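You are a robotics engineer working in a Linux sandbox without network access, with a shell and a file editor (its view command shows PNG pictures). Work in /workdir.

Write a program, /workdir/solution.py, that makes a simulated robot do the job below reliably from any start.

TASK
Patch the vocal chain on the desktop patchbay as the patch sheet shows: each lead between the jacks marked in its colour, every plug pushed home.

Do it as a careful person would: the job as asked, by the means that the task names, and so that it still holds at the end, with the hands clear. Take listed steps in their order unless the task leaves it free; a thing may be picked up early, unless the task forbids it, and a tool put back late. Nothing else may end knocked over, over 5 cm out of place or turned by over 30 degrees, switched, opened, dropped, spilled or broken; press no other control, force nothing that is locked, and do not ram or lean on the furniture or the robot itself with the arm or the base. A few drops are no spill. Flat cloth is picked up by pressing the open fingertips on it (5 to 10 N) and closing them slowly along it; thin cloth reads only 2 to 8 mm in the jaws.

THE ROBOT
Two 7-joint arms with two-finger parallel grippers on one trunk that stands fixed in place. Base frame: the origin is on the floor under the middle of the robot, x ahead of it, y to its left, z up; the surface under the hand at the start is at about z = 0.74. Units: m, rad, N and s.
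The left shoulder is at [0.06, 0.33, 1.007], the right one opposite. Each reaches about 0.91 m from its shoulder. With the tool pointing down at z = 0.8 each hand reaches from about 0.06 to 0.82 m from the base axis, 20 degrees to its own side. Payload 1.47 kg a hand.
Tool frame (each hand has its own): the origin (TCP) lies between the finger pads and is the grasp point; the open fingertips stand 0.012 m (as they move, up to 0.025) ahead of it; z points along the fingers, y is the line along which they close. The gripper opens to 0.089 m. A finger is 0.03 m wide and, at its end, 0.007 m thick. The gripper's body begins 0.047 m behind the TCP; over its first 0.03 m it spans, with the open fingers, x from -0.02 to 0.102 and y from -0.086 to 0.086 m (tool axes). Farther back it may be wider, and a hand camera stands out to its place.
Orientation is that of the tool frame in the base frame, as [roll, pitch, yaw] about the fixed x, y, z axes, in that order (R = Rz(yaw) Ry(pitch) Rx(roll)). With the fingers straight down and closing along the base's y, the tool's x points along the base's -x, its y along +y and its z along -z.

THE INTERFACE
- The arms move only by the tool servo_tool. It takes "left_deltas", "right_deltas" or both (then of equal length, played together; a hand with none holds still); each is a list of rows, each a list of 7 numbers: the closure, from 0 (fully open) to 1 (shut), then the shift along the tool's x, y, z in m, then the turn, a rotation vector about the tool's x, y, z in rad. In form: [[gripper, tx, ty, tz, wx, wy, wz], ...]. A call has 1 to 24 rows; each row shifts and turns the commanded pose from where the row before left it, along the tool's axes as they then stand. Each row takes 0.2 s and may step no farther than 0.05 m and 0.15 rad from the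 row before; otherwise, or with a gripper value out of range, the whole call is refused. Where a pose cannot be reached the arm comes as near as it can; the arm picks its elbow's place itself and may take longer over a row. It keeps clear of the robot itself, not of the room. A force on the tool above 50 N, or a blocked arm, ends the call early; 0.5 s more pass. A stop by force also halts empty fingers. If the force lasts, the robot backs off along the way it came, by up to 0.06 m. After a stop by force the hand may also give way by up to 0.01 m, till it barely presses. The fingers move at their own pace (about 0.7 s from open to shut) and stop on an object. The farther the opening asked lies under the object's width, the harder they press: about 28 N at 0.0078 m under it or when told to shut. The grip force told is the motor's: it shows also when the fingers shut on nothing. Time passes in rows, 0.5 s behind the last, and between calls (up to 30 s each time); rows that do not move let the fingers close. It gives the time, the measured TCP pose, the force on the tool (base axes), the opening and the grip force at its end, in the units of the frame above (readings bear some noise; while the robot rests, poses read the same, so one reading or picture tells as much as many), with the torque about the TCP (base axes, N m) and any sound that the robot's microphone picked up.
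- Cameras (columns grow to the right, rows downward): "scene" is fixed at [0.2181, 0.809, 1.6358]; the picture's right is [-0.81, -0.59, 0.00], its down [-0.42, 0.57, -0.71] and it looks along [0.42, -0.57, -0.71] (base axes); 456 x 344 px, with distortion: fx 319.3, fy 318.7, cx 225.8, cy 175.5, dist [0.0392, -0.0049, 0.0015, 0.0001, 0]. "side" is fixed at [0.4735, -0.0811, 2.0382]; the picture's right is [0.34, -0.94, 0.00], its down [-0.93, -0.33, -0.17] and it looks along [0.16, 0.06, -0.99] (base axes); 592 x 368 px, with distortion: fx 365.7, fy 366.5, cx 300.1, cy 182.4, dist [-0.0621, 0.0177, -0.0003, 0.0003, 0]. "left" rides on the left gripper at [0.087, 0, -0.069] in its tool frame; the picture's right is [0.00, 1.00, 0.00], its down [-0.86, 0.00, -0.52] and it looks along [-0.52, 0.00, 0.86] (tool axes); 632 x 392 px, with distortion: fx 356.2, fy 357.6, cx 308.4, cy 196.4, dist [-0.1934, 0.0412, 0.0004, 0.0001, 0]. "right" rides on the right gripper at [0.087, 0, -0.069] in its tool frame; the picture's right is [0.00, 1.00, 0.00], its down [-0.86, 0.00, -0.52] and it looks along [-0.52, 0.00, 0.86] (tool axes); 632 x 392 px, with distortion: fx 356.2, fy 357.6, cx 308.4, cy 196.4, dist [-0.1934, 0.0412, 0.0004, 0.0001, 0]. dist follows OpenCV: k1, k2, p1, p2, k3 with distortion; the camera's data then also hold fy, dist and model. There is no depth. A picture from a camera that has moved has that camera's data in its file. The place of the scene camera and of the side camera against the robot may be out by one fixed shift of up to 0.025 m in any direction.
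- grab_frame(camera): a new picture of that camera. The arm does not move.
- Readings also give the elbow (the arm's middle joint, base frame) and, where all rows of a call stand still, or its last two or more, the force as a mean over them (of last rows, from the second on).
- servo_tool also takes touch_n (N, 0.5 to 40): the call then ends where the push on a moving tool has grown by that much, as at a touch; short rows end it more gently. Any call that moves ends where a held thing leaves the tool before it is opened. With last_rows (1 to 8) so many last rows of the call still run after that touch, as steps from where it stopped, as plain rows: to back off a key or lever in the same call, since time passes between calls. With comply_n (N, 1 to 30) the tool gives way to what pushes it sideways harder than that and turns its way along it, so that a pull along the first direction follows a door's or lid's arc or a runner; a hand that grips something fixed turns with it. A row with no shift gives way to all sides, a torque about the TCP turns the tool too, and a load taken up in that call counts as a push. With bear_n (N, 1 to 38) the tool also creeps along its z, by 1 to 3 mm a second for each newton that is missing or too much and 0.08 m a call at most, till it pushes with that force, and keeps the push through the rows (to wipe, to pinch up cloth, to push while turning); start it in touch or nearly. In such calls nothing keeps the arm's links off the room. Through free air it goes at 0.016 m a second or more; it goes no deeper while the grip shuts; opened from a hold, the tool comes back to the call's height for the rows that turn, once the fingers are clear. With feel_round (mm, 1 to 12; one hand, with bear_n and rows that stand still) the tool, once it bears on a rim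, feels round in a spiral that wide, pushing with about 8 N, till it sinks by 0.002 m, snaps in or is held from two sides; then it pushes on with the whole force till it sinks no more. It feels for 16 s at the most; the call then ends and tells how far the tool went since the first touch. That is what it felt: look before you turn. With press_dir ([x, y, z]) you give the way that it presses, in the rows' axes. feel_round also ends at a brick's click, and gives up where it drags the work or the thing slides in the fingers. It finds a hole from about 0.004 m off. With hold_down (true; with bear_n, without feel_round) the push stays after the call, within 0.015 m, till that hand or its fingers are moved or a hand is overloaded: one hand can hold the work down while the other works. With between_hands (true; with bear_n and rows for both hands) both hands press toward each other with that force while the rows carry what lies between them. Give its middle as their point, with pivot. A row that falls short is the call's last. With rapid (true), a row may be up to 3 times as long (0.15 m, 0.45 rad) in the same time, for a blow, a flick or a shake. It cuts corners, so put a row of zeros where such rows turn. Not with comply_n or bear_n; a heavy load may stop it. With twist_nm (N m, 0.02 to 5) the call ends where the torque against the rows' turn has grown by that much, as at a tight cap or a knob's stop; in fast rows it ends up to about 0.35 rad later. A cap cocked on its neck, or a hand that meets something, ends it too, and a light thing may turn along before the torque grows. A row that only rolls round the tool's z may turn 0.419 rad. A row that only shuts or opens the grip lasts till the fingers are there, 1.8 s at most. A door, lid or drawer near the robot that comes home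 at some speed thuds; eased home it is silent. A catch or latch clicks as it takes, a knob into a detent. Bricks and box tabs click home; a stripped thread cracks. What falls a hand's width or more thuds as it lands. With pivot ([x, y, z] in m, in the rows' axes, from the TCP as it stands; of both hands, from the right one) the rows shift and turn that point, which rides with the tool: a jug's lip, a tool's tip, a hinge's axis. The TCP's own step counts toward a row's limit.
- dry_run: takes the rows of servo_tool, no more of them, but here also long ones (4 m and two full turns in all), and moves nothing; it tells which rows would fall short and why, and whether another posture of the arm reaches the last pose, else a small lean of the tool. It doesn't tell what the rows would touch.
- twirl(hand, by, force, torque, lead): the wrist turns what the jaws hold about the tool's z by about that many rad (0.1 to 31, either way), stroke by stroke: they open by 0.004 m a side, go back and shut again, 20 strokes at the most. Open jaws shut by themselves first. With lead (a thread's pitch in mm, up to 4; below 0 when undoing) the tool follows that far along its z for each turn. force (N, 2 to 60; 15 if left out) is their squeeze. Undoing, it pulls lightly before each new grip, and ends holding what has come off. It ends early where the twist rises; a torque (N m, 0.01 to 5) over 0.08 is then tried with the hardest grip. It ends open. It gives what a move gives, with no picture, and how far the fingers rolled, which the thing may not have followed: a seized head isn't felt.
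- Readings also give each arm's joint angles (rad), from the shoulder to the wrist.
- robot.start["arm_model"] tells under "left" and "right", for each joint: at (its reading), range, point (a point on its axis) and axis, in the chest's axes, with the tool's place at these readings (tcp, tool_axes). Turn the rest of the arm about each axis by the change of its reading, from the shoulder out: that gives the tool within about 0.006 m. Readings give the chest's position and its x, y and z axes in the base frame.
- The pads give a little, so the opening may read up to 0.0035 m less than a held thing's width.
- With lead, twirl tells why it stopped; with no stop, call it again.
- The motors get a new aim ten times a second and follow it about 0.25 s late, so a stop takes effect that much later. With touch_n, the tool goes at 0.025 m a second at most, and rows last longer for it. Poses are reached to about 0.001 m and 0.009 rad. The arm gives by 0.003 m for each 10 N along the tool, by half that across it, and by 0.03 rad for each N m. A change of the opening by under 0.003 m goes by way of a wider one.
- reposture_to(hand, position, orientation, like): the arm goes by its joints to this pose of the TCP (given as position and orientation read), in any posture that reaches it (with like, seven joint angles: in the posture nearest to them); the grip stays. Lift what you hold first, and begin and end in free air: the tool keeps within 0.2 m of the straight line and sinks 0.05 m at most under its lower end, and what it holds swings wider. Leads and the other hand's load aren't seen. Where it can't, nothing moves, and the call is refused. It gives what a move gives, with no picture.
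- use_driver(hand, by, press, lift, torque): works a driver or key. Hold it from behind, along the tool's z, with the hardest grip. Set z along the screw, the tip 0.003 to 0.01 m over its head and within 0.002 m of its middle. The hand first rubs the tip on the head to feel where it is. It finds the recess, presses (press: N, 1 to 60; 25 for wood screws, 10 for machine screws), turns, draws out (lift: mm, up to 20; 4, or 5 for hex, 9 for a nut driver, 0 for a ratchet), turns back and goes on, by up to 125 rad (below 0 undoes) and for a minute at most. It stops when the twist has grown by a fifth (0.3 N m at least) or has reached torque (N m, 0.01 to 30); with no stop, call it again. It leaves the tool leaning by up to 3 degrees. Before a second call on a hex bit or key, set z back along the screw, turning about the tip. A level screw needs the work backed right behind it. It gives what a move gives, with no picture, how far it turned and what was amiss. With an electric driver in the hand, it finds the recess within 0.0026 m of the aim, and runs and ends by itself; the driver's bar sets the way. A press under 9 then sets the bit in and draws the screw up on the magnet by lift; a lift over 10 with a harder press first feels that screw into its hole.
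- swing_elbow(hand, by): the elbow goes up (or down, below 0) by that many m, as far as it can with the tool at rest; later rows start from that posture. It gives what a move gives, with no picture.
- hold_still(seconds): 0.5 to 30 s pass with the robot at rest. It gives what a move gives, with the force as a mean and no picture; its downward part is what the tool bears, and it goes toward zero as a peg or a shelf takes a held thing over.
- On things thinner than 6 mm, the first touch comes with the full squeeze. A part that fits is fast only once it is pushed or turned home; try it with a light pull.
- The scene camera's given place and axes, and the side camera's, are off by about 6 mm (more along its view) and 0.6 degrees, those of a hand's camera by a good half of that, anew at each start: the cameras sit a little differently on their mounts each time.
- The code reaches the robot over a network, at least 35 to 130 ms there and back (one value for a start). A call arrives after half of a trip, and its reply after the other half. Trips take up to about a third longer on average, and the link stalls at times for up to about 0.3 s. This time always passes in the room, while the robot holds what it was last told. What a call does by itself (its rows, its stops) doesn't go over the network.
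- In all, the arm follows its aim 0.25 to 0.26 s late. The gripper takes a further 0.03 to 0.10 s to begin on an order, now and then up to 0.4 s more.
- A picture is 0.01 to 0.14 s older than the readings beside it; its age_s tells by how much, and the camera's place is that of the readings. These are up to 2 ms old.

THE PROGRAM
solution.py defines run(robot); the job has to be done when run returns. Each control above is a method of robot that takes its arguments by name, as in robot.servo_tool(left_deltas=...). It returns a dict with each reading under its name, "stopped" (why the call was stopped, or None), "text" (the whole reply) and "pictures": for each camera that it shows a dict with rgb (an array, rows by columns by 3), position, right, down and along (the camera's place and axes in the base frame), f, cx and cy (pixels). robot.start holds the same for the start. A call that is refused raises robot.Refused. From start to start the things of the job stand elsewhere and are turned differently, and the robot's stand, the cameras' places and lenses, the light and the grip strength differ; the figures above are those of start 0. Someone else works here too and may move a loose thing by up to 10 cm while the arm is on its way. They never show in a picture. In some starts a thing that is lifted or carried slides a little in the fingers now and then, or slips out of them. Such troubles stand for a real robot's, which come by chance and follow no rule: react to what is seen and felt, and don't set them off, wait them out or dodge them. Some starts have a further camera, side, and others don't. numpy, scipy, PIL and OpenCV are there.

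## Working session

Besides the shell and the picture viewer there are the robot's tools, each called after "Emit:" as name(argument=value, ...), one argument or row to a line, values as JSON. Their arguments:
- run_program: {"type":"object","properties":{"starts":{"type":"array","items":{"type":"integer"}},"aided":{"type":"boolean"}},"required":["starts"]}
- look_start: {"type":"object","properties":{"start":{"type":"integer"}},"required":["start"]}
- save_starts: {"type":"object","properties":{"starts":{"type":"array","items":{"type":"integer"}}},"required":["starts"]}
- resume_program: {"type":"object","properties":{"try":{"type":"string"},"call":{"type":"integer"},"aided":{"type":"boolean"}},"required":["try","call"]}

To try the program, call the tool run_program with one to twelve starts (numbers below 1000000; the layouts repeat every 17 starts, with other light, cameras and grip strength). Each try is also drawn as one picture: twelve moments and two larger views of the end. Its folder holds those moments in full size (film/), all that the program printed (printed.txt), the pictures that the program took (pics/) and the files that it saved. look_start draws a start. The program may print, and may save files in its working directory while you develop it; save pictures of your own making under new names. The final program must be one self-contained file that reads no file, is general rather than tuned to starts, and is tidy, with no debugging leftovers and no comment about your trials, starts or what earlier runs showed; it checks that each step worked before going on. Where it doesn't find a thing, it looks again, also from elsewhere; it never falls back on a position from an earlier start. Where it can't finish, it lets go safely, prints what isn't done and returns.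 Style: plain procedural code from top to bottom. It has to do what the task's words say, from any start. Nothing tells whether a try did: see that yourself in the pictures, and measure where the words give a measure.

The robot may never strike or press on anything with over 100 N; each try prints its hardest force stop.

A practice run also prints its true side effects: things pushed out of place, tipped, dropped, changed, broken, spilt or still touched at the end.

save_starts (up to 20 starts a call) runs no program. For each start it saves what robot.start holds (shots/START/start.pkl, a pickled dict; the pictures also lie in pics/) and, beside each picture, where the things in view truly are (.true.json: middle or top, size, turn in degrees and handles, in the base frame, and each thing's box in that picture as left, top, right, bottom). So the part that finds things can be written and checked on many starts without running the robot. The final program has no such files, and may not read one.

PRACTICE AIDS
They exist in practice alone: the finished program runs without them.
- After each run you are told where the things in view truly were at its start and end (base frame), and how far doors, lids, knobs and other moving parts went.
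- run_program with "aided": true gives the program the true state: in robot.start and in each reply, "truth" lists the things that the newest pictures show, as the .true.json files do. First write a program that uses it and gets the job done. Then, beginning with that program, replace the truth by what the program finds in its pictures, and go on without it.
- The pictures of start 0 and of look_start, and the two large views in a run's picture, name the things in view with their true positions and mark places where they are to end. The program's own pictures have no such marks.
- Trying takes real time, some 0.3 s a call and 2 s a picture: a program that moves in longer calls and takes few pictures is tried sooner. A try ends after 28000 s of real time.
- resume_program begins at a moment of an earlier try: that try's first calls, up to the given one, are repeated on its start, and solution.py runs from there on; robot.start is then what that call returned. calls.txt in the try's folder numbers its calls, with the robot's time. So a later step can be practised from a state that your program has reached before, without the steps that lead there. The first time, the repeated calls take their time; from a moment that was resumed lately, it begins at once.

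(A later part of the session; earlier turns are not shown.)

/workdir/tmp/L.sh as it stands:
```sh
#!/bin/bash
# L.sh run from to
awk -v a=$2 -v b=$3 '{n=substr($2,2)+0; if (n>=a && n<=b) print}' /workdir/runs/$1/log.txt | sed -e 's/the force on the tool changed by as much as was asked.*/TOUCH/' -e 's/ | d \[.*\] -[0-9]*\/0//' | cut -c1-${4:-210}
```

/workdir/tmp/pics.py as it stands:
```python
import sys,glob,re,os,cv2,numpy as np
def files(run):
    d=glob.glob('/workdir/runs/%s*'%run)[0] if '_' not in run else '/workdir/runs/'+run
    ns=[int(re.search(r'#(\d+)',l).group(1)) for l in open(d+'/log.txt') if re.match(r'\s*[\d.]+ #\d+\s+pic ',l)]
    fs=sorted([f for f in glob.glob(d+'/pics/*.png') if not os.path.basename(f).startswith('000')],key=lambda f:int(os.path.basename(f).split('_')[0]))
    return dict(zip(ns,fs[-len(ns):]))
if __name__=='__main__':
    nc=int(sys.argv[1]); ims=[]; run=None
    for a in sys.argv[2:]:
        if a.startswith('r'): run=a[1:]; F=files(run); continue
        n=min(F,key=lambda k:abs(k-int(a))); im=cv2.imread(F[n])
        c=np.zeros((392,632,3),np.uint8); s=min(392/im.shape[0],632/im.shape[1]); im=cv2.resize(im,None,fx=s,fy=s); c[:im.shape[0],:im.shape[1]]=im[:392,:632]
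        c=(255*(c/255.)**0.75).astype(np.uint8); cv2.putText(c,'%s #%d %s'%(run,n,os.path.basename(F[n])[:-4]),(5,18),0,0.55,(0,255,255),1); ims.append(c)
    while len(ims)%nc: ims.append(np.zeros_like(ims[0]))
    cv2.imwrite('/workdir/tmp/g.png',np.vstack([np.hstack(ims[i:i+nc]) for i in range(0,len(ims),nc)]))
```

```bash
cd /workdir && cat runs/013_start9/printed.txt; tmp/L.sh 013_start9 228 290 230; tmp/L.sh 013_start9 378 396 230
```

```text
purple ('input', 6) -0.7
no hand can get at the purple plug
no hand can get at the purple plug
no hand can get at the purple plug
the left hand fell short of its aim
the green plug did not find its jack
green ('input', 4) -0.4
the green plug is not where it was seen
no hand can get at the green plug
no hand can get at the green plug
yellow ('input', 2) -10.2
the left hand fell short of its aim
no hand can get at the yellow plug
no hand can get at the yellow plug
red ('input', 3) -0.6
the red plug sits badly in the fingers
the right hand fell short of its aim
no loose red plug was found
 342.9 #228      . servo l 1  [0.4855 -0.042 0.7666] [-120 60] F [-1.2, -0.2, 0.6] w 0.0169 q [0.1 0.8 0.3 1.7 0.9 1.1 -2.4]  
 344.3 #229      . servo l 1  [0.4856 -0.042 0.7668] [-120 60] F [-0.3, -0.3, -0.9] w 0.0137 q [0.1 0.8 0.3 1.7 0.9 1.1 -2.4]  
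 344.3 #230      pic left g [0.472 -0.066 0.748] -38/82 | g [0.605 -0.091 0.8] -105/1 intool [-0.0021 -0.0007 0.0332]
 344.3 #230      = plug_between_fingers (green) -> ([-0.0049 0.0001 0.0239], [0.3491 0.0005 0.9371])
 345.9 #231      . servo l 1  [0.4855 -0.042 0.7668] [-120 60] F [-0.6, -1.0, -0.2] w 0.0165 q [0.1 0.8 0.3 1.7 0.9 1.1 -2.4]  
 346.7 #232      . servo l 1  [0.4838 -0.0448 0.7665] [-120 60] F [-0.6, 0.0, 0.1] w 0.0165 q [0.1 0.8 0.3 1.7 0.9 1.1 -2.4]  
 348.1 #233      . servo l 1  [0.4838 -0.0447 0.7665] [-120 60] F [-0.9, -0.6, 0.4] w 0.0138 q [0.1 0.8 0.3 1.7 0.9 1.1 -2.4]  
 348.1 #234      pic left g [0.471 -0.067 0.748] -38/82 | g [0.605 -0.091 0.8] -104/0 intool [-0.0029 -0.0001 0.0315]
 348.1 #234      = plug_between_fingers (green) -> ([-0.0059 0.0001 0.0226], [0.3612 0.0055 0.9325])
 348.1 #234    < take ([-0.0059 0.0001 0.0226], [0.3612 0.0055 0.9325]) cpu 0.7
 348.1 #234    > insert (left, green, (input, 4), ([-0.0059 0.0001 0.0226], [0.3612 0.0055 0.9325]))
 348.1 #234      = jack_yaw (left, (input, 4), ([-0.0059 0.0001 0.0226], [0.3612 0.0055 0.9325])) -> -3.218
 352.8 #235      . servo l 19  [0.5103 -0.0845 0.9174] [-185 -21] F [0.1, 0.1, 0.4] w 0.0138 q [0.7 0.3 0.1 1.8 -0.4 0.7 -2.1]  
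 352.8 #236      pic left g [0.524 -0.085 0.889] -139/5 | g [0.605 -0.091 0.8] -104/0 intool [-0.0028 0.0003 0.0315]
 352.8 #236      = bay_in_place () -> True
 352.8 #236      = plug_between_fingers (green) -> ([-0.007 0.0001 0.0233], [0.446 0.0019 0.895])
 355.3 #237      . servo l 8  [0.5889 -0.0917 0.8719] [-185 -21] F [-2.3, -2.0, -0.1] w 0.0138 q [0.7 0.6 0.1 1.6 -0.4 0.7 -2.2]  
 355.3 #238      pic left g [0.602 -0.093 0.848] -137/15 | g [0.605 -0.09 0.8] -105/1 intool [-0.0008 0.0006 0.0301]
 355.3 #238      = bay_in_place () -> True
 355.3 #238      = plug_between_fingers (green) -> ([-0.007 0.0004 0.023], [0.4892 -0.0023 0.8721])
 356.5 #239      . servo l 1  [0.5912 -0.0947 0.8718] [-184 -22] F [-2.3, -3.7, 6.2] w 0.014 q [0.7 0.6 0.1 1.6 -0.4 0.7 -2.2]  
 357.2 #240      . servo l 1  [0.5921 -0.0942 0.8703] [-185 -22] F [-2.6, -6.7, 15.2] w 0.014 q [0.7 0.6 0.1 1.6 -0.4 0.7 -2.2]  
 358.1 #241      . servo l 1  [0.5924 -0.094 0.8703] [-184 -22] F [-2.0, -9.2, 22.0] w 0.014 q [0.7 0.6 0.1 1.6 -0.4 0.7 -2.2]  
 360.1 #242      . servo l 22 {'touch_n': 5} [0.5928 -0.0953 0.8713] [-185 -22] F [-1.8, -1.8, 2.6] w 0.014 q [0.7 0.6 0.1 1.6 -0.4 0.7 -2.2] stopped in row 7 (left hand): TOUCH
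 360.1 #243      pic left g [0.604 -0.096 0.845] -134/20 | g [0.605 -0.09 0.8] -106/1 intool [-0.0008 0.0003 0.0289]
 360.1 #243      = plug_between_fingers (green) -> ([-0.0081 0.0001 0.0232], [0.51 -0.0041 0.8602])
 369.4 #244      . servo l 3 {'bear_n': 10} [0.594 -0.0997 0.8649] [-185 -25] F [0.2, -0.1, 3.8] w 0.014 q [0.7 0.6 0 1.6 -0.5 0.7 -2.2] stopped in row 3 (left hand): it sank and bears again, or is held from two sides; the command
 369.4 #244    ! insert RuntimeError('the green plug did not find its jack')
 369.4 #244  ! patch RuntimeError('the green plug did not find its jack')
 369.4 #244  > let_go ()
 370.9 #245    . servo l 1  [0.593 -0.1002 0.8828] [-185 -25] F [-0.2, 0.0, -0.6] w 0.014 q [0.7 0.6 0.1 1.6 -0.5 0.7 -2.2]  
 376.4 #246    . servo l 24  [0.4098 -0.0871 0.7855] [-107 50] F [-0.5, 0.4, 0.1] w 0.014 q [0.2 0.6 0.5 2.1 1.2 0.6 -2.3]  
 377.6 #247    . servo l 3  [0.4107 -0.0842 0.7665] [-90 60] F [0.2, -0.9, 3.9] w 0.014 q [0 0.6 0.6 2.2 1.8 0.6 -2.8]  
 379.1 #248    . servo l 1  [0.4107 -0.0841 0.7664] [-90 60] F [0.3, -0.7, -0.6] w 0.025 q [0.1 0.6 0.6 2.2 1.8 0.6 -2.8]  
 380.8 #249    . servo l 6  [0.4097 -0.0846 0.9679] [-90 60] F [0.9, -0.9, -0.1] w 0.025 q [-0 0 0.7 2.3 1.5 0.7 -2.1]  
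 380.8 #249  > find_bay ()
 384.2 #250    . repos l 0  [0.4286 0.0001 1.039] [-180 -5] F [-0.4, -0.3, 0.2] w 0.025 q [0 -0 0.7 1.9 -0.1 1.2 -2.4]  
 385.2 #251    . servo l 2  [0.4281 -0.0001 1.039] [-180 -5] F [-0.1, -0.3, -0.6] w 0.0886 q [0 0 0.7 1.8 -0.1 1.2 -2.4]  
 386.2 #253    pic left g [0.404 -0.108 0.747] -32/90 | g [0.605 -0.09 0.8] -106/0
 386.2 #253  > patch (green, (input, 4))
 386.2 #253    > search_plugs (green)
 388.3 #254      . servo l 5  [0.4203 -0.0717 1.012] [-160 10] F [0.1, -1.0, -0.3] w 0.0886 q [0.2 0.3 0.7 1.6 -0.1 1.4 -1.9]  
 389.4 #256      pic left g [0.404 -0.108 0.747] -32/90 | g [0.605 -0.09 0.8] -106/0
 389.4 #256      = bay_in_place () -> True
 389.4 #256      = loose_plugs (green) -> (([0.4082 -0.1001 0.748], [-0.5306 -0.8471 0.0308]))
 389.4 #256    < search_plugs (([0.4082 -0.1001 0.748], [-0.5306 -0.8471 0.0308])) cpu 0.2
 389.4 #256    > plan_take (green, [0.4082 -0.1001 0.748], [-0.5306 -0.8471 0.0308])
 389.4 #256    < plan_take (left, None) cpu 0.1
 389.4 #256    > take (left, green, [0.4082 -0.1001 0.748], [-0.5306 -0.8471 0.0308], None)
 389.4 #256      > straddle (left, green, [0.4082 -0.1001 0.748], [-0.5306 -0.8471 0.0308], False)
 392.2 #257        . servo l 9  [0.4082 -0.1017 0.8678] [-122 0] F [0.3, 0.5, -0.2] w 0.0244 q [0.4 0.4 0.6 1.8 -0.3 0.9 -1]  
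 392.2 #258        pic left g [0.404 -0.108 0.747] -32/90 | g [0.605 -0.09 0.8] -106/0
 392.2 #258        = loose_plugs (green) -> (([0.4085 -0.1002 0.747], [-0.5324 -0.8465 -0.0032]))
 393.4 #259        . servo l 2  [0.4097 -0.1005 0.8175] [-122 -0] F [0.2, 0.4, 0.9] w 0.0244 q [0.4 0.5 0.5 1.9 -0.4 0.9 -1]  
 393.4 #260        pic left g [0.404 -0.108 0.747] -32/90 | g [0.605 -0.09 0.8] -106/0
 393.4 #260        = loose_plugs (green) -> (([0.4082 -0.1008 0.7469], [-0.5349 -0.8449 0.0002]))
 394.6 #261        . servo l 2  [0.4069 -0.1008 0.7822] [-122 -0] F [-0.2, -1.1, 0.4] w 0.0244 q [0.4 0.6 0.5 1.9 -0.4 0.8 -1]  
 395.4 #262        . servo l 1  [0.4083 -0.1007 0.7818] [-122 -0] F [1.4, 0.4, -0.1] w 0.0244 q [0.4 0.6 0.5 1.9 -0.4 0.8 -1]  
 396.2 #263        . servo l 1  [0.4084 -0.1012 0.7833] [-122 0] F [0.1, 0.3, 0.1] w 0.0244 q [0.4 0.6 0.5 1.9 -0.4 0.8 -1]  
 398.6 #264        . servo l 9 {'touch_n': 4} [0.4081 -0.0998 0.7668] [-122 0] F [0.2, -0.6, -0.7] w 0.0244 q [0.4 0.6 0.5 1.9 -0.4 0.7 -1]  
 398.6 #264      < straddle ([0.4082 -0.1008 0.7469], [-0.5349 -0.8449 0.0002]) cpu 0.2
 400.0 #265      . servo l 1  [0.4086 -0.1003 0.7672] [-122 0] F [-0.1, 0.5, 0.2] w 0.0165 q [0.4 0.6 0.5 1.9 -0.4 0.7 -1]  
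 402.7 #266      . servo l 10  [0.4161 -0.0882 0.7663] [-122 60] F [0.0, 1.3, -0.1] w 0.0165 q [-0.4 1.2 1.1 2 0.1 0.6 -1.8]  
 403.7 #267      . servo l 1  [0.416 -0.0883 0.7663] [-122 60] F [-0.6, -0.2, 0.6] w 0.0135 q [-0.4 1.2 1.1 2 0.1 0.6 -1.8]  
 403.7 #268      pic left g [0.404 -0.108 0.747] -32/90 | g [0.605 -0.09 0.8] -106/0 intool [-0.0048 -0.0008 0.0298]
 403.7 #268      = plug_between_fingers (green) -> ([-0.009 0 0.0219], [0.4899 0.001 0.8717])
 405.2 #269      . servo l 1  [0.416 -0.0883 0.7663] [-122 60] F [-0.3, 0.3, 0.4] w 0.0167 q [-0.4 1.2 1.1 2 0.1 0.6 -1.8]  
 406.0 #270      . servo l 1  [0.4178 -0.0852 0.7665] [-122 60] F [0.4, -0.2, 0.2] w 0.0167 q [-0.4 1.2 1.1 2 0.1 0.6 -1.8]  
 407.0 #271      . servo l 1  [0.4178 -0.0853 0.7664] [-122 60] F [0.5, 0.7, -0.1] w 0.0137 q [-0.4 1.2 1.1 2 0.1 0.6 -1.8]  
 407.0 #272      pic left g [0.403 -0.108 0.747] -33/90 | g [0.605 -0.09 0.8] -106/0 intool [-0.0028 -0.0001 0.033]
 407.0 #272      = plug_between_fingers (green) -> ([-0.0072 0.0001 0.0248], [0.4864 0.0017 0.8737])
 407.0 #272    < take ([-0.0072 0.0001 0.0248], [0.4864 0.0017 0.8737]) cpu 0.6
 407.0 #272    > insert (left, green, (input, 4), ([-0.0072 0.0001 0.0248], [0.4864 0.0017 0.8737]))
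 407.0 #272      = jack_yaw (left, (input, 4), ([-0.0072 0.0001 0.0248], [0.4864 0.0017 0.8737])) -> -3.218
 411.6 #273      . servo l 19  [0.5057 -0.0835 0.9185] [-184 -29] F [0.3, -0.2, 0.3] w 0.014 q [0.1 0.4 0.9 1.9 -1 0.8 -1.7]  
 411.6 #274      pic left g [0.524 -0.085 0.891] -173/2 | g [0.605 -0.09 0.8] -106/0 intool [-0.003 0.0001 0.0328]
 411.6 #274      = bay_in_place () -> True
 411.6 #274      = plug_between_fingers (green) -> ([-0.008 0.0001 0.025], [0.5307 -0.0007 0.8475])
 414.1 #275      . servo l 8  [0.5866 -0.0896 0.8739] [-184 -29] F [0.7, -1.1, 2.1] w 0.014 q [0.2 0.7 0.7 1.7 -1.1 0.8 -1.8]  
 414.1 #276      pic left g [0.6 -0.09 0.848] -172/17 | g [0.605 -0.09 0.8] -106/1 intool [-0.002 -0.0003 0.0268]
 414.1 #276      = bay_in_place () -> True
 414.1 #276      = plug_between_fingers (green) -> ([-0.0101 0.0001 0.0215], [0.7943 -0.0012 0.6075])
 415.2 #277      . servo l 1  [0.5851 -0.0913 0.8659] [-184 -30] F [-4.0, 0.8, 9.6] w 0.014 q [0.2 0.7 0.7 1.7 -1.1 0.8 -1.7]  
 416.0 #278      . servo l 1  [0.5857 -0.0916 0.8658] [-184 -29] F [-4.8, -0.1, 13.1] w 0.014 q [0.2 0.7 0.7 1.7 -1.2 0.8 -1.7]  
 416.8 #279      . servo l 1  [0.5862 -0.0915 0.8658] [-184 -29] F [-2.7, -2.0, 17.9] w 0.014 q [0.2 0.7 0.7 1.7 -1.2 0.8 -1.7]  
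 418.3 #280      . servo l 18 {'touch_n': 5} [0.5862 -0.0925 0.8661] [-185 -29] F [0.0, -1.1, 0.1] w 0.014 q [0.2 0.7 0.7 1.6 -1.1 0.8 -1.8] stopped in row 4 (left hand): TOUCH
 418.3 #281      pic left g [0.601 -0.094 0.844] -172/17 | g [0.605 -0.09 0.8] -107/1 intool [-0.0021 -0.0001 0.0269]
 418.3 #281      = plug_between_fingers (green) -> ([-0.0114 0.0001 0.022], [0.5216 0.004 0.8531])
 426.1 #282      . servo l 3 {'bear_n': 10} [0.5785 -0.0937 0.8498] [-184 -30] F [-0.9, 0.3, 0.2] w 0.014 q [0.2 0.7 0.7 1.7 -1.2 0.8 -1.7] stopped in row 3 (left hand): it sank and bears again, or is held from two sides; the comm
 429.0 #283      . servo l 12 {'touch_n': 25} [0.5787 -0.0941 0.8488] [-184 -30] F [-1.5, 0.1, 1.4] w 0.014 q [0.2 0.7 0.7 1.7 -1.2 0.8 -1.7] stopped in row 12 (left hand): TOUCH
 430.0 #284      . servo l 1  [0.5788 -0.094 0.8484] [-184 -29] F [0.0, -0.7, 0.1] w 0.0247 q [0.2 0.7 0.7 1.7 -1.2 0.8 -1.7]  
 430.0 #285      pic left g [0.58 -0.101 0.806] -105/51 | g [0.605 -0.09 0.8] -108/1 intool [0.0189 -0.0071 0.0381]
 430.0 #285    < insert 0.05269 cpu 0.6
 430.0 #285    > press_home (left, (input, 4), 0.05269)
 432.1 #286      . servo l 6  [0.5974 -0.0911 0.8784] [-184 -10] F [0.1, 0.8, 0.1] w 0.0247 q [0.2 0.9 0.8 1.3 -0.8 1.1 -2.1]  
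 432.9 #287      . servo l 1  [0.5976 -0.0908 0.8784] [-185 -10] F [0.5, 0.1, -0.5] w 0.0247 q [0.2 0.9 0.8 1.3 -0.8 1.1 -2.1]  
 433.8 #288      . servo l 1  [0.5975 -0.0908 0.8783] [-185 -10] F [0.4, 0.2, 0.0] w 0.0102 q [0.2 0.9 0.8 1.3 -0.8 1.1 -2.1]  
 439.2 #289      . servo l 24 {'touch_n': 28} [0.5969 -0.0898 0.8536] [-185 -10] F [0.7, 1.4, 1.0] w 0.0102 q [0.2 0.9 0.8 1.3 -0.8 1.1 -2.1]  
 442.8 #290      . servo l 15 {'touch_n': 28} [0.5973 -0.0914 0.8494] [-184 -10] F [-4.1, 4.7, 13.4] w 0.0108 q [0.2 0.9 0.8 1.3 -0.8 1.1 -2.1]  
 573.1 #378      . servo r 1  [0.411 0.2383 0.7676] [91 0] F [-0.4, -0.5, 0.0] w 0.0167 q [1 0.9 0 1.3 -0 1 -0.6]  
 576.5 #379      . servo r 10  [0.4105 0.2218 0.7656] [91 60] F [-1.1, -0.1, 0.7] w 0.0167 q [-0.1 1.3 1.1 2 0 -0.2 -1.4]  
 577.5 #380      . servo r 1  [0.4105 0.2218 0.7656] [91 60] F [-0.1, 0.4, -0.2] w 0.0139 q [-0.1 1.3 1.1 2 0 -0.2 -1.4]  
 577.5 #381      pic right y [0.41 0.248 0.747] -179/88 | y [0.325 -0.12 0.747] -29/90 intool [-0.0017 -0 0.0325]
 577.5 #381      = plug_between_fingers (yellow) -> ([-0.0058 0.0001 0.0228], [0.4382 -0.0053 0.8988])
 577.5 #381    < take ([-0.0058 0.0001 0.0228], [0.4382 -0.0053 0.8988]) cpu 0.4
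 577.5 #381    > insert (right, yellow, (input, 2), ([-0.0058 0.0001 0.0228], [0.4382 -0.0053 0.8988]))
 577.5 #381      = jack_yaw (right, (input, 2), ([-0.0058 0.0001 0.0228], [0.4382 -0.0053 0.8988])) -> -3.394
 582.3 #382      . servo r 20  [0.5332 0.022 0.9175] [165 -26] F [0.7, 0.6, -0.1] w 0.0137 q [0.2 0.4 0.6 1.9 -0.8 0.9 -1.6]  
 582.3 #383      pic right y [0.548 0.018 0.889] -96/9 | y [0.461 -0.052 0.748] -43/82 intool [-0.0013 0.0006 0.0319]
 582.3 #383      = bay_in_place () -> True
 582.3 #383      = plug_between_fingers (yellow) -> ([-0.0051 0.0001 0.0215], [0.5725 0.0082 0.8199])
 584.8 #384      . servo r 8  [0.6111 0.0022 0.8715] [166 -26] F [-0.2, 0.1, -0.6] w 0.0137 q [0.2 0.6 0.5 1.7 -0.9 0.8 -1.7]  
 584.8 #385      pic right y [0.626 -0.001 0.843] -96/9 | y [0.464 -0.049 0.748] -43/81 intool [-0.0016 0.0008 0.0315]
 584.8 #385      = bay_in_place () -> True
 584.8 #385      = plug_between_fingers (yellow) -> ([-0.0051 0.0001 0.0217], [0.5679 0.0095 0.823])
 585.9 #386      . servo r 1  [0.612 0.0016 0.8619] [165 -26] F [-0.6, -1.3, -0.2] w 0.0137 q [0.2 0.6 0.5 1.7 -0.9 0.8 -1.7]  
 586.8 #387      . servo r 1  [0.612 0.0028 0.8605] [166 -26] F [-0.2, 0.7, 0.9] w 0.0137 q [0.2 0.6 0.5 1.7 -0.9 0.8 -1.7]  
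 587.6 #388      . servo r 1  [0.6128 0.0019 0.8614] [166 -26] F [0.2, 0.4, 0.7] w 0.0137 q [0.2 0.6 0.5 1.7 -0.9 0.8 -1.7]  
 590.4 #389      . servo r 14 {'touch_n': 5} [0.6124 0.0016 0.8571] [165 -27] F [0.0, 0.3, 0.2] w 0.0137 q [0.2 0.6 0.5 1.7 -0.9 0.8 -1.6] stopped in row 11 (right hand): TOUCH
 590.4 #390      pic right y [0.628 -0.002 0.83] -96/8 | y [0.463 -0.049 0.752] -34/75 intool [-0.0019 0.0008 0.0312]
 590.4 #390      = plug_between_fingers (yellow) -> ([-0.0057 0 0.0224], [0.5498 0.0044 0.8352])
 607.8 #391      . servo r 3 {'bear_n': 10} [0.6071 0.0016 0.8515] [164 -27] F [1.4, -5.1, 9.1] w 0.0139 q [0.2 0.6 0.5 1.7 -0.9 0.8 -1.6]  chest axes: [[1.0, 0.0, 0.0001], [0.0, 1.0, 0.0001], [-0.0001, -0.0001, 1.0]]
 611.0 #392      . servo r 13 {'touch_n': 25} [0.6032 0.0064 0.8257] [166 -25] F [-1.3, -0.2, 8.3] w 0.0135 q [0.2 0.6 0.5 1.7 -1 0.7 -1.6]  
 612.4 #393      . servo r 1  [0.6029 0.0063 0.8255] [166 -25] F [-0.7, 0.0, -0.5] w 0.0247 q [0.2 0.6 0.5 1.7 -1 0.7 -1.6]  
 612.4 #394      pic right y [0.612 0.009 0.801] -79/90 | y [0.471 -0.036 0.752] -99/75 intool [0.0034 0.005 0.0256]
 612.4 #394    < insert 0.03002 cpu 0.7
 612.4 #394    > press_home (right, (input, 2), 0.03002)
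 614.5 #395      . servo r 6  [0.6193 -0.0014 0.8504] [166 -10] F [0.0, 0.1, 0.4] w 0.0247 q [0.1 0.7 0.6 1.5 -0.6 1 -2]  
 615.2 #396      . servo r 1  [0.6202 -0.0007 0.8562] [166 -10] F [-0.4, 0.3, -0.3] w 0.0247 q [0.1 0.7 0.6 1.5 -0.6 1 -2]  
```

```bash
cd /workdir && python tmp/pics.py 3 r013_start9 234 236 238 272 274 276 381 383 385
```

```text
(no output)
```

View /workdir/tmp/g.png

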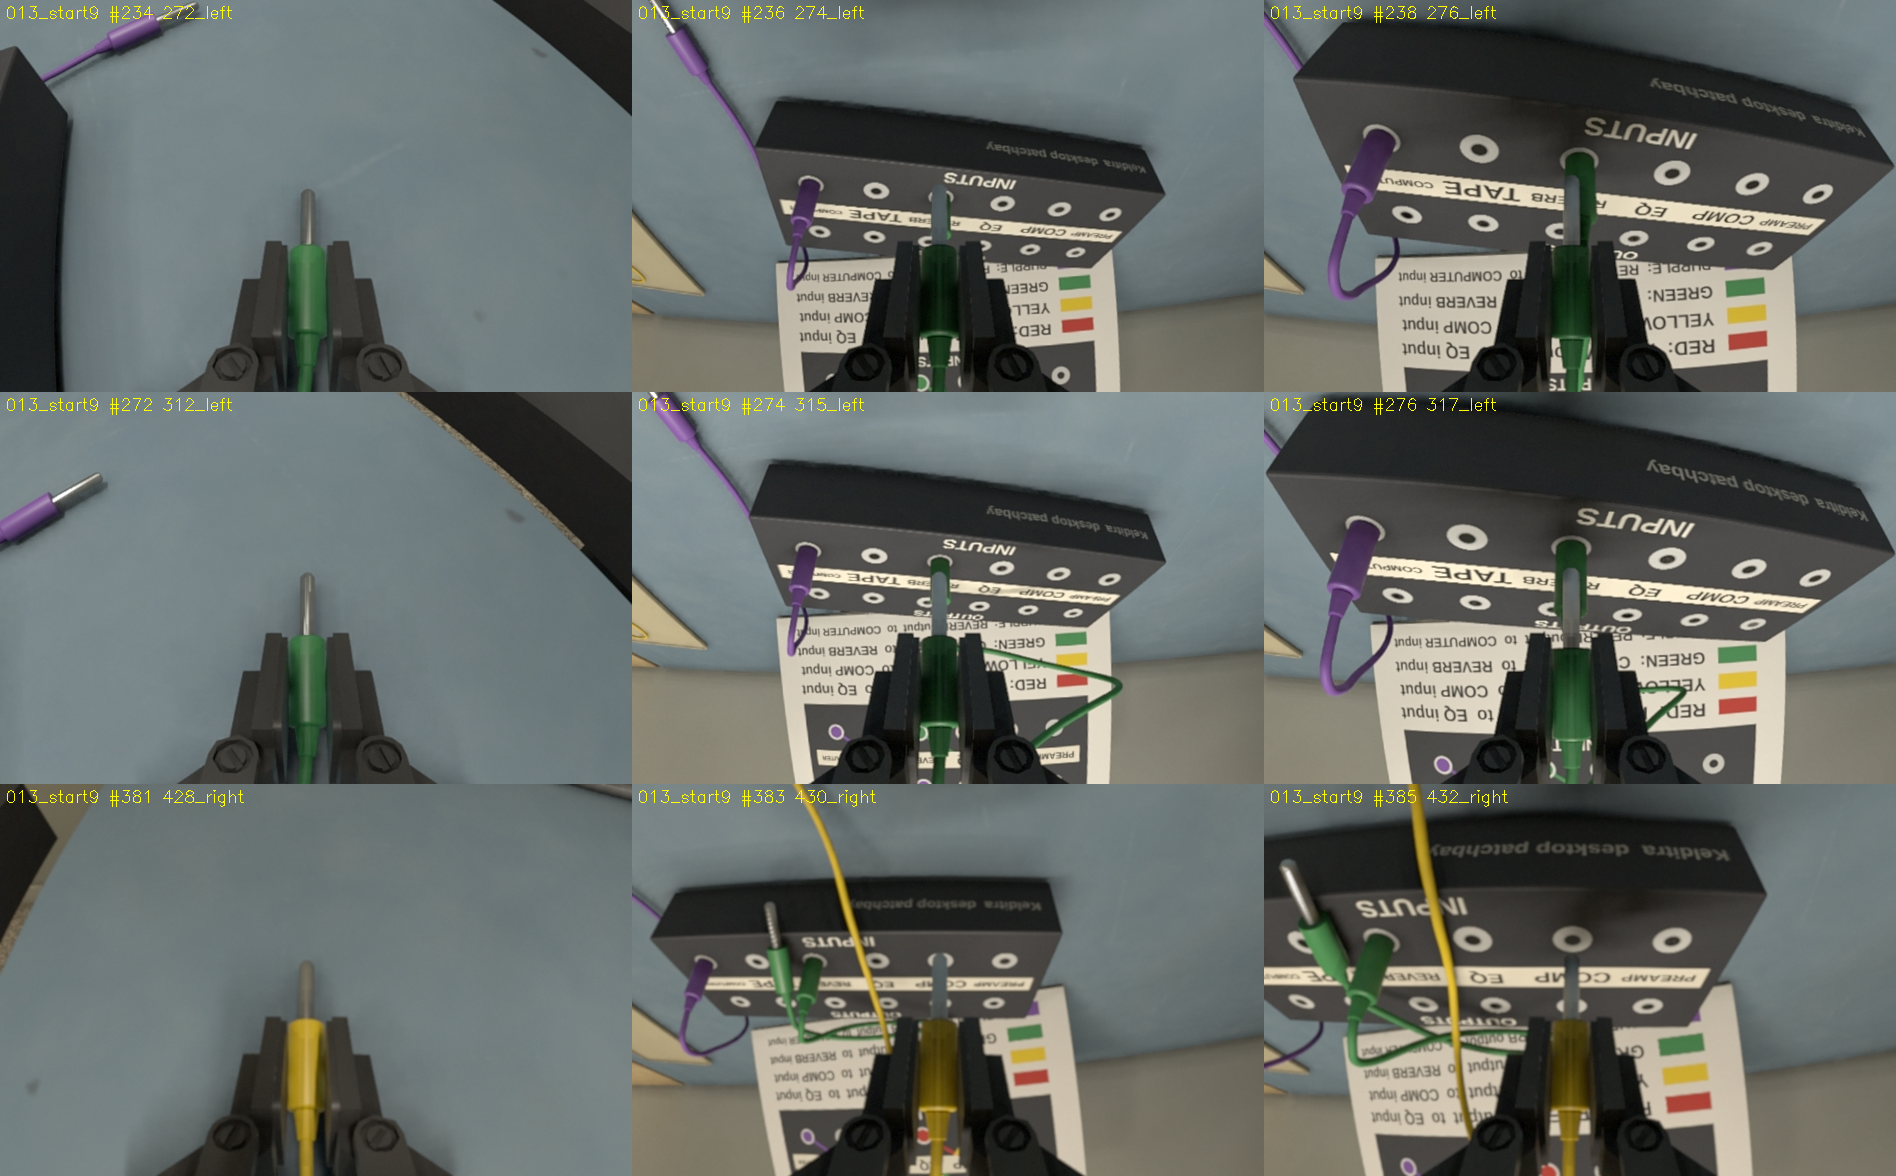

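```bash
cd /workdir && cat runs/015_start3/printed.txt; cut -c1-330 runs/015_start3/log.txt | head -70; tmp/L.sh 013_start0 60 125 200
```

```text
start tip -7.6 [0.822] [0.5533 -0.027 0.8505] [1.1, 1.3, 0.2] 0.014 
touch12 tip -18.7 [0.811] [0.5527 -0.0272 0.8393] [0.0, 1.6, 1.4] 0.014 stopped in row 11 (left hand):
height 43.5 touch tip 0.5 [0.811] [0.5648 -0.0269 0.861] [0.2, 0.1, 0.8] 0.01 stopped in row 9 (left hand): 
height 43.9 shut tip 0.9 [0.811] [0.5647 -0.0269 0.8614] [-0.2, -0.8, 0.3] 0.0084 
height 42.9 bear15 tip -0.2 [0.81] [0.565 -0.0276 0.8604] [-1.3, 1.5, 12.0] 0.0084 
height 32.6 bear22 tip -10.5 [0.8] [0.5645 -0.027 0.8501] [-1.9, 2.2, 17.6] 0.0084 
height 32.4 bear28 tip -10.7 [0.8] [0.5643 -0.0268 0.8499] [-1.2, 2.2, 26.7] 0.0084 
height 32.6 bear4 tip -10.5 [0.8] [0.5629 -0.0257 0.8501] [4.5, -5.1, 4.1] 0.0084 
open tip -10.5 [0.8] [0.5631 -0.0258 0.8501] [-1.0, 0.8, -0.4] 0.025 
 257.4 #187  pic left p [0.493 -0.105 0.8] -92/0 | p [0.572 -0.027 0.822] -13/2 | d [0.546 0.002 0.767] -101/0 intool [-0.0025 0.0001 0.0343]
 260.2 #188  . servo l 12 {'touch_n': 10} [0.5527 -0.0272 0.8393] [-181 -29] F [0.0, 1.6, 1.4] w 0.014 q [0.3 0.5 0.4 2 -1.1 0.6 -1.7] stopped in row 11 (left hand): the force on the tool changed by as much as was asked; the commanded pose now lies on the row's line, as far along as the tool got 
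 260.2 #189  pic left p [0.493 -0.105 0.8] -92/0 | p [0.572 -0.027 0.811] -12/1 | d [0.546 0.002 0.767] -101/0 intool [-0.0032 0.0002 0.0344]
 261.3 #190  . servo l 1  [0.5526 -0.0276 0.8392] [-181 -29] F [-0.3, -0.3, 0.0] w 0.0247 q [0.3 0.5 0.4 2 -1 0.6 -1.7]  
 263.2 #191  . servo l 6  [0.5639 -0.0258 0.8673] [-181 -10] F [0.7, 0.5, -0.8] w 0.0247 q [0.1 0.6 0.6 1.7 -0.6 0.9 -2.2]  
 263.9 #192  . servo l 1  [0.5644 -0.0259 0.8661] [-181 -10] F [0.1, 0.0, -1.0] w 0.0247 q [0.1 0.6 0.6 1.7 -0.6 0.9 -2.2]  
 264.7 #193  . servo l 1  [0.5634 -0.0266 0.867] [-181 -10] F [-0.8, -0.4, 0.4] w 0.0247 q [0.1 0.6 0.6 1.7 -0.6 0.9 -2.2]  
 265.5 #194  . servo l 1  [0.5645 -0.0265 0.8667] [-181 -10] F [0.1, -0.9, -0.1] w 0.0247 q [0.1 0.6 0.6 1.7 -0.6 0.9 -2.2]  
 266.4 #195  . servo l 1  [0.5645 -0.0266 0.8667] [-181 -10] F [0.1, 0.1, -0.5] w 0.0096 q [0.1 0.6 0.6 1.7 -0.6 0.9 -2.2]  
 268.9 #196  . servo l 24 {'touch_n': 4} [0.5648 -0.0269 0.861] [-180 -10] F [0.2, 0.1, 0.8] w 0.01 q [0.1 0.6 0.6 1.7 -0.6 0.9 -2.1] stopped in row 9 (left hand): the force on the tool changed by as much as was asked; the commanded pose now lies on the row's line, as far along as the tool got 
 268.9 #197  pic left p [0.493 -0.105 0.8] -92/0 | p [0.572 -0.027 0.811] -13/0 | d [0.546 0.002 0.767] -101/0
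 269.9 #198  . servo l 1  [0.5647 -0.0269 0.8614] [-181 -10] F [-0.2, -0.8, 0.3] w 0.0084 q [0.1 0.6 0.6 1.7 -0.6 0.9 -2.1]  
 269.9 #199  pic left p [0.493 -0.105 0.8] -92/0 | p [0.572 -0.027 0.811] -13/0 | d [0.546 0.002 0.767] -101/0
 271.6 #200  . servo l 5 {'bear_n': 15} [0.565 -0.0276 0.8604] [-181 -11] F [-1.3, 1.5, 12.0] w 0.0084 q [0.1 0.6 0.6 1.7 -0.6 0.9 -2.1]  chest axes: [[1.0, 0.0, 0.0003], [0.0, 1.0, -0.0001], [-0.0003, 0.0001, 1.0]]
 271.6 #200  t: 271.6
left_position: [0.565, -0.0276, 0.8604]
left_orientation: [-3.14, 0.194, 3.133]
left_ft_force: [-1.3, 1.5, 12.0]
left_mean force: [-1.89, 2.23, 11.41]
left_wrist_torque: [0.08, -0.06, 0.03]
left_grip_width: 0.0084
left_gripper_force: 18.6
left_joint angles: [0.141, 0.592, 0.611, 1.698, -0.5
 271.6 #201  pic left p [0.493 -0.105 0.8] -92/0 | p [0.572 -0.027 0.81] -13/1 | d [0.546 0.002 0.767] -101/0
 273.2 #202  . servo l 5 {'bear_n': 22} [0.5645 -0.027 0.8501] [-181 -11] F [-1.9, 2.2, 17.6] w 0.0084 q [0.1 0.6 0.6 1.7 -0.6 0.8 -2.1]  heard: snap
 273.2 #202  t: 273.2
left_position: [0.5645, -0.027, 0.8501]
left_orientation: [-3.139, 0.196, 3.133]
left_ft_force: [-1.9, 2.2, 17.6]
left_mean force: [-2.0, 2.15, 14.21]
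left_wrist_torque: [0.08, -0.05, 0.0]
left_grip_width: 0.0084
left_gripper_force: 18.5
left_joint angles: [0.145, 0.602, 0.6, 1.71, -0.604, 
 273.2 #203  pic left p [0.493 -0.105 0.8] -92/0 | p [0.572 -0.027 0.8] -13/1 | d [0.546 0.002 0.767] -101/0
 274.9 #204  . servo l 5 {'bear_n': 28} [0.5643 -0.0268 0.8499] [-181 -12] F [-1.2, 2.2, 26.7] w 0.0084 q [0.1 0.6 0.6 1.7 -0.6 0.8 -2.1]  chest axes: [[1.0, 0.0, 0.0005], [0.0, 1.0, -0.0001], [-0.0005, 0.0001, 1.0]]
 274.9 #204  t: 274.9
left_position: [0.5643, -0.0268, 0.8499]
left_orientation: [-3.131, 0.21, 3.135]
left_ft_force: [-1.2, 2.2, 26.7]
left_mean force: [-2.37, 3.29, 25.11]
left_wrist_torque: [0.09, -0.14, 0.04]
left_grip_width: 0.0084
left_gripper_force: 18.6
left_joint angles: [0.141, 0.593, 0.599, 1.73, -0.6
 274.9 #205  pic left p [0.493 -0.105 0.8] -92/0 | p [0.572 -0.027 0.8] -13/1 | d [0.546 0.002 0.767] -101/0
 276.6 #206  . servo l 5 {'bear_n': 4} [0.5629 -0.0257 0.8501] [-181 -11] F [4.5, -5.1, 4.1] w 0.0084 q [0.1 0.6 0.6 1.7 -0.6 0.8 -2.1]  chest axes: [[1.0, 0.0, 0.0], [0.0, 1.0, 0.0001], [0.0, -0.0001, 1.0]]
 276.6 #206  t: 276.6
left_position: [0.5629, -0.0257, 0.8501]
left_orientation: [-3.136, 0.192, 3.131]
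left_ft_force: [4.5, -5.1, 4.1]
left_mean force: [4.57, -3.34, 8.55]
left_wrist_torque: [-0.12, -0.14, -0.04]
left_grip_width: 0.0084
left_gripper_force: 19.3
left_joint angles: [0.138, 0.595, 0.606, 1.723, -0
 276.6 #207  pic left p [0.493 -0.105 0.8] -92/0 | p [0.571 -0.026 0.8] -13/2 | d [0.546 0.002 0.767] -101/0
 278.6 #208  . servo l 1  [0.5631 -0.0258 0.8501] [-181 -11] F [-1.0, 0.8, -0.4] w 0.025 q [0.1 0.6 0.6 1.7 -0.6 0.8 -2.1]  
 278.6 #209  pic left p [0.493 -0.105 0.8] -92/0 | p [0.571 -0.026 0.8] -13/1 | d [0.546 0.002 0.767] -101/0
  75.2 #60        . repos l 0  [0.4197 0.5501 1.081] [-30 0] F [-0.1, -0.4, 0.2] w 0.089 q [-0.5 -0.2 -0 1.9 -0 1.4 -1.1]  
  76.1 #61        . servo l 2  [0.4216 0.5495 1.079] [-30 -0] F [0.0, 0.6, -0.2] w 0.089 q [-0.5 -0.2 -0 1.9 -0 1.4 -1.1]  
  78.0 #62        . repos r 0  [0.665 -0.4397 0.9704] [-27 0] F [-0.3, -0.4, -0.3] w 0.0888 q [-0.2 0.5 0 1.3 -0 1.3 0.3]  
  79.5 #63        . servo r 4  [0.6644 -0.4376 0.8668] [-27 -0] F [-0.3, -0.3, 0.2] w 0.0247 q [-0.2 0.6 0 1.5 -0 1 0.3]  
  79.5 #64        pic right p [0.656 -0.436 0.751] -118/90 | p [0.637 -0.472 0.751] -119/90
  79.5 #64        = loose_plugs (purple) -> (([0.6637 -0.4398 0.7491], [-0.8772 0.4791 0.0299]), ([0.644 -0.4762 0.7493], [-0.8791 0.4756 -0.0297]))
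  80.6 #65        . servo r 2  [0.6638 -0.4422 0.8228] [-29 -0] F [-0.4, 0.6, -0.2] w 0.0247 q [-0.2 0.6 0 1.6 -0 0.9 0.3]  
  80.6 #66        pic right p [0.656 -0.436 0.751] -118/90 | p [0.637 -0.472 0.751] -119/90
  80.6 #66        = loose_plugs (purple) -> (([0.6637 -0.4396 0.7493], [-0.8798 0.4745 0.0301]), ([0.6443 -0.476 0.7498], [-0.8827 0.4697 -0.0112]))
  81.8 #67        . servo r 2  [0.6643 -0.4385 0.7838] [-28 0] F [1.3, 0.0, -0.4] w 0.0247 q [-0.2 0.7 0 1.6 -0 0.9 0.3]  
  82.5 #68        . servo r 1  [0.6634 -0.4403 0.7841] [-28 0] F [0.4, -0.1, 0.2] w 0.0247 q [-0.2 0.7 0 1.6 -0 0.9 0.3]  
  83.3 #69        . servo r 1  [0.6635 -0.4386 0.7852] [-28 0] F [0.0, -0.4, -0.2] w 0.0247 q [-0.2 0.7 0 1.6 -0 0.9 0.3]  
  85.6 #70        . servo r 9 {'touch_n': 4} [0.6636 -0.4408 0.7693] [-28 -0] F [-0.1, 0.4, 0.1] w 0.0247 q [-0.2 0.7 0 1.6 -0 0.8 0.3]  
  85.6 #70      < straddle ([0.6637 -0.4396 0.7493], [-0.8798 0.4745 0.0301]) cpu 0.3
  86.6 #71      . servo r 1  [0.6636 -0.4408 0.7694] [-28 0] F [-0.1, -0.9, 0.3] w 0.014 q [-0.2 0.7 0 1.6 -0 0.8 0.3]  
  92.1 #72      . servo r 24  [0.4513 -0.3316 1.2] [-49 -0] F [0.6, -0.2, -0.1] w 0.014 q [-0.1 -0.2 0.1 1.6 0 1.8 0.8]  
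  94.3 #73      . servo r 8  [0.3546 -0.169 1.199] [-90 0] F [0.1, -1.1, -0.8] w 0.014 q [-0.1 -0.4 0.4 1.7 0.2 1.8 1.9]  
 101.2 #75      . servo r 24  [0.3583 0.1361 0.8285] [-90 -0] F [-0.3, 0.4, -0.1] w 0.014 q [0.3 0.6 0.7 1.9 -0.5 0.9 2.9]  
 102.4 #76      . servo r 3  [0.3565 0.1696 0.78] [-90 -0] F [-0.7, -0.5, 0.3] w 0.014 q [0.5 0.7 0.7 1.7 -0.6 0.9 3]  
 104.3 #77      . servo r 7 {'touch_n': 4} [0.3556 0.1698 0.768] [-90 -0] F [0.2, 0.6, -1.1] w 0.014 q [0.5 0.7 0.6 1.7 -0.5 0.8 2.9]  
 105.3 #78      . servo r 1  [0.3553 0.1697 0.7678] [-90 -0] F [0.5, -0.5, -0.3] w 0.0353 q [0.5 0.7 0.6 1.7 -0.5 0.8 2.9]  
 105.3 #78    > search_plugs (purple)
 107.0 #79      . servo r 6  [0.3569 0.1704 0.9685] [-90 -0] F [0.2, -0.3, 0.1] w 0.0353 q [0.5 0.5 0.7 1.5 -0.3 1.3 2.8]  
 112.9 #80      . repos r 0  [0.2977 0.1927 1.012] [160 10] F [0.3, 0.2, -0.1] w 0.0353 q [1 0.4 0 1.4 0.2 1.4 -1.7]  
 113.9 #81      . servo r 2  [0.299 0.1919 1.01] [160 10] F [-0.4, 0.2, 0.8] w 0.0888 q [1 0.4 0 1.5 0.2 1.3 -1.8]  
 114.9 #83      pic right p [0.354 0.176 0.747] -178/87 | p [0.316 -0.202 0.747] -20/90
 114.9 #83      = bay_in_place () -> True
 114.9 #83      = loose_plugs (purple) -> (([0.3535 0.1667 0.7479], [-0.0504 0.9984 0.0247]), ([0.3196 -0.1927 0.7479], [-0.2868 -0.9562 -0.0586]))
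 114.9 #83    < search_plugs (([0.3535 0.1667 0.7479], [-0.0504 0.9984 0.0247]), ([0.3196 -0.1927 0.7479], [-0.2868 -0.9562 -0.0586])) cpu 0.2
 114.9 #83    > plan_take (purple, [0.3535 0.1667 0.7479], [-0.0504 0.9984 0.0247])
 114.9 #83    < plan_take (right, None) cpu 0.0
 114.9 #83    > take (right, purple, [0.3535 0.1667 0.7479], [-0.0504 0.9984 0.0247], None)
 114.9 #83      > straddle (right, purple, [0.3535 0.1667 0.7479], [-0.0504 0.9984 0.0247], False)
 117.2 #84        . repos r 0  [0.3535 0.1663 0.97] [93 -0] F [-0.4, -0.4, -0.3] w 0.0888 q [1 0.4 0 1.6 -0 1.2 -0.6]  
 118.6 #85        . servo r 4  [0.3505 0.166 0.8659] [93 0] F [-0.7, 0.2, 0.0] w 0.0247 q [1 0.4 0 1.7 -0 0.9 -0.6]  
 118.6 #86        pic right p [0.354 0.176 0.747] -178/87 | p [0.316 -0.202 0.747] -20/90
 118.6 #86        = loose_plugs (purple) -> (([0.3537 0.1657 0.7496], [-0.0271 0.9821 0.1866]))
 119.7 #87        . servo r 2  [0.355 0.166 0.8198] [92 -0] F [0.3, -0.1, 0.6] w 0.0247 q [1 0.5 0 1.8 -0 0.9 -0.6]  
 119.7 #88        pic right p [0.354 0.176 0.747] -178/87 | p [0.316 -0.202 0.747] -20/90
 119.7 #88        = loose_plugs (purple) -> (([0.354 0.166 0.747], [-0.0191 0.9998 -0.0041]))
 120.8 #89        . servo r 2  [0.3566 0.1662 0.784] [91 0] F [0.1, 0.8, -0.3] w 0.0247 q [1 0.6 0 1.8 -0 0.8 -0.5]  
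 121.6 #90        . servo r 1  [0.3536 0.1669 0.7832] [91 -0] F [0.5, 0.9, 0.2] w 0.0247 q [1 0.6 0 1.8 -0 0.8 -0.5]  
 122.3 #91        . servo r 1  [0.3546 0.1657 0.7834] [91 -0] F [0.3, 0.2, 0.1] w 0.0247 q [1 0.6 0 1.8 -0 0.8 -0.5]  
 124.7 #92        . servo r 9 {'touch_n': 4} [0.3521 0.1666 0.7667] [91 -0] F [0.0, -0.1, -0.1] w 0.0247 q [1 0.6 0 1.8 -0 0.7 -0.5]  
 124.7 #92      < straddle ([0.354 0.166 0.747], [-0.0191 0.9998 -0.0041]) cpu 0.2
 125.7 #93      . servo r 1  [0.3521 0.1666 0.7666] [91 -0] F [-0.4, 0.4, 0.5] w 0.0167 q [1 0.6 0 1.8 -0 0.7 -0.5]  
 128.4 #94      . servo r 10  [0.3543 0.1488 0.7668] [91 60] F [-1.2, 0.0, 1.3] w 0.0167 q [-0.3 1.3 1.1 2.4 0.1 -0.4 -1.5]  
 129.3 #95      . servo r 1  [0.3536 0.1493 0.7667] [91 60] F [0.2, -0.4, -0.2] w 0.0137 q [-0.3 1.3 1.1 2.4 0.1 -0.4 -1.5]  
 129.3 #96      pic right p [0.353 0.175 0.748] -179/87 | p [0.316 -0.202 0.747] -20/90 intool [-0.0024 -0.0001 0.0312]
 129.3 #96      = plug_between_fingers (purple) -> ([-0.0073 0.0005 0.0223], [0.4357 -0.0113 0.9])
 129.3 #96    < take ([-0.0073 0.0005 0.0223], [0.4357 -0.0113 0.9]) cpu 0.4
 129.3 #96    > insert (right, purple, (input, 6), ([-0.0073 0.0005 0.0223], [0.4357 -0.0113 0.9]))
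 129.3 #96      = jack_yaw (right, (input, 6), ([-0.0073 0.0005 0.0223], [0.4357 -0.0113 0.9])) -> -3.241
 134.3 #97      . servo r 21  [0.447 -0.0875 0.9153] [175 -26] F [-0.5, 0.6, -1.2] w 0.0137 q [-0.4 -0.3 1 2.5 -0.1 0.4 -2.3]  
 134.3 #98      pic right p [0.463 -0.089 0.889] -87/1 | p [0.384 -0.166 0.748] -7/82 intool [-0.0031 -0.0003 0.0307]
 134.3 #98      = bay_in_place () -> True
 134.3 #98      = plug_between_fingers (purple) -> ([-0.0088 0.0001 0.0234], [0.4828 0.0019 0.8757])
 136.7 #99      . servo r 8  [0.5269 -0.0977 0.872] [174 -25] F [0.5, 0.9, -0.2] w 0.0137 q [-0.5 0.3 1.1 2.3 -1 0.6 -1.8]  
 136.7 #100      pic right p [0.543 -0.099 0.845] -87/2 | p [0.461 -0.159 0.747] -74/86 intool [-0.0028 0 0.0312]
 136.7 #100      = bay_in_place () -> True
 136.7 #100      = plug_between_fingers (purple) -> ([-0.008 0.0002 0.0227], [0.469 -0.0004 0.8832])
 137.7 #101      . servo r 1  [0.5276 -0.0973 0.8613] [174 -26] F [0.3, -0.2, 0.1] w 0.0137 q [-0.5 0.3 1 2.3 -1.1 0.6 -1.7]  
 138.5 #102      . servo r 1  [0.5269 -0.099 0.8599] [174 -26] F [-0.5, 0.6, -0.2] w 0.0137 q [-0.5 0.3 1 2.3 -1.1 0.6 -1.7]  
 139.2 #103      . servo r 1  [0.5273 -0.0976 0.8608] [174 -26] F [-0.3, -0.1, -0.3] w 0.0137 q [-0.5 0.3 1 2.3 -1.1 0.6 -1.7]  
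 142.8 #104      . servo r 14 {'touch_n': 5} [0.5276 -0.0976 0.8464] [175 -26] F [0.0, -0.4, -1.0] w 0.0137 q [-0.5 0.4 1 2.3 -1.1 0.6 -1.7] stopped in row 14 (right hand): TOUCH
 145.3 #105      . servo r 10 {'touch_n': 25} [0.5276 -0.0974 0.8364] [174 -27] F [-8.7, -6.6, 18.0] w 0.0137 q [-0.4 0.4 0.9 2.3 -1.2 0.6 -1.6]  
 146.7 #106      . servo r 1  [0.5278 -0.097 0.8364] [174 -27] F [-0.6, 0.8, 0.4] w 0.0249 q [-0.4 0.4 0.9 2.3 -1.2 0.6 -1.6]  
 146.7 #107      pic right p [0.543 -0.099 0.81] -87/1 | p [0.461 -0.159 0.747] -89/90 intool [-0.0019 -0.0009 0.0303]
 146.7 #107    < insert 0.04226 cpu 0.4
 146.7 #107    > press_home (right, (input, 6), 0.04226)
 148.5 #108      . servo r 6  [0.5362 -0.0993 0.8581] [174 -9] F [-0.3, -0.1, -0.3] w 0.0249 q [-0.5 0.5 1.1 2.1 -0.7 0.8 -2.1]  
 149.3 #109      . servo r 1  [0.5368 -0.0984 0.8666] [174 -10] F [0.1, -1.0, 0.0] w 0.0249 q [-0.5 0.5 1.1 2.1 -0.7 0.8 -2]  
 150.1 #110      . servo r 1  [0.5352 -0.0977 0.8683] [174 -10] F [-0.8, -0.2, -0.3] w 0.0249 q [-0.6 0.5 1.1 2.1 -0.7 0.8 -2]  
 150.8 #111      . servo r 1  [0.5358 -0.0983 0.8683] [174 -10] F [0.7, 0.2, 0.0] w 0.0249 q [-0.6 0.5 1.1 2.1 -0.7 0.8 -2]  
 151.8 #112      . servo r 1  [0.5362 -0.0988 0.8682] [174 -10] F [-0.1, 0.2, -0.2] w 0.0093 q [-0.5 0.5 1.1 2.1 -0.7 0.8 -2.1]  
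 157.1 #113      . servo r 24 {'touch_n': 28} [0.5363 -0.0979 0.8513] [174 -11] F [-3.0, -2.8, 12.5] w 0.0105 q [-0.5 0.5 1.1 2.1 -0.8 0.8 -2]  
 158.8 #114      . servo r 5 {'touch_n': 28} [0.5366 -0.0978 0.849] [174 -10] F [-9.1, -6.6, 31.1] w 0.0108 q [-0.5 0.5 1.1 2.1 -0.8 0.8 -2]  
 158.8 #115      pic right p [0.544 -0.099 0.8] -84/2 | p [0.461 -0.159 0.747] -89/90
 160.7 #116      . servo r 1  [0.5361 -0.0981 0.85] [174 -10] F [0.0, 0.9, 0.6] w 0.0254 q [-0.5 0.5 1.1 2.1 -0.8 0.8 -2]  
 160.7 #116    < press_home -0.0009053 cpu 0.0
 163.6 #117    . servo r 11  [0.3876 -0.0855 0.9443] [174 -24] F [-0.2, 0.7, -0.4] w 0.0254 q [-1.5 0.5 2.3 2.5 -0.9 1 -1.6]  
 163.6 #118    pic right p [0.543 -0.099 0.8] -84/1 | p [0.461 -0.159 0.747] -89/90
 163.6 #118  > patch (purple, (output, 4))
 163.6 #118    > search_plugs (purple)
 164.4 #119      . servo r 1  [0.3887 -0.0848 0.9713] [174 -24] F [0.0, -0.1, 0.5] w 0.0254 q [-1.4 0.6 2.3 2.5 -0.9 1.1 -1.6]  
 167.8 #120      . repos r 0  [0.2976 -0.0782 1.012] [160 10] F [-0.2, -0.7, -0.1] w 0.0254 q [0.8 -0.4 -0 2.3 0.1 1.3 -2.1]  
 169.3 #121      . servo r 2  [0.298 -0.0774 1.011] [160 10] F [0.3, -0.1, 0.1] w 0.0888 q [0.8 -0.4 -0 2.3 0.1 1.3 -2.1]  
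 170.4 #123      pic right p [0.543 -0.099 0.8] -84/1 | p [0.461 -0.159 0.747] -89/90
 170.4 #123      = bay_in_place () -> True
 170.4 #123      = loose_plugs (purple) -> (([0.4706 -0.1573 0.7513], [-0.9533 0.0861 0.2896]))
 170.4 #123    < search_plugs (([0.4706 -0.1573 0.7513], [-0.9533 0.0861 0.2896])) cpu 0.2
 170.4 #123    > plan_take (purple, [0.4706 -0.1573 0.7513], [-0.9533 0.0861 0.2896])
 170.4 #123    < plan_take (left, ([0.42 -0.2373 0.747], -1.833)) cpu 0.1
 170.4 #123    > take (left, purple, [0.4706 -0.1573 0.7513], [-0.9533 0.0861 0.2896], ([0.42 -0.2373 0.747], -1.833))
 170.4 #123      > straddle (left, purple, [0.4706 -0.1573 0.7513], [-0.9533 0.0861 0.2896], False)
 173.0 #124        . repos r 0  [0.4196 -0.5505 1.08] [30 0] F [-0.5, 0.9, 0.8] w 0.0888 q [-0.5 -0.2 -0 1.9 -0 1.4 -1.1]  
 173.9 #125        . servo r 2  [0.4195 -0.5495 1.08] [30 -0] F [0.5, 0.7, 0.5] w 0.0888 q [-0.5 -0.2 -0 1.9 -0 1.4 -1.1]  
```

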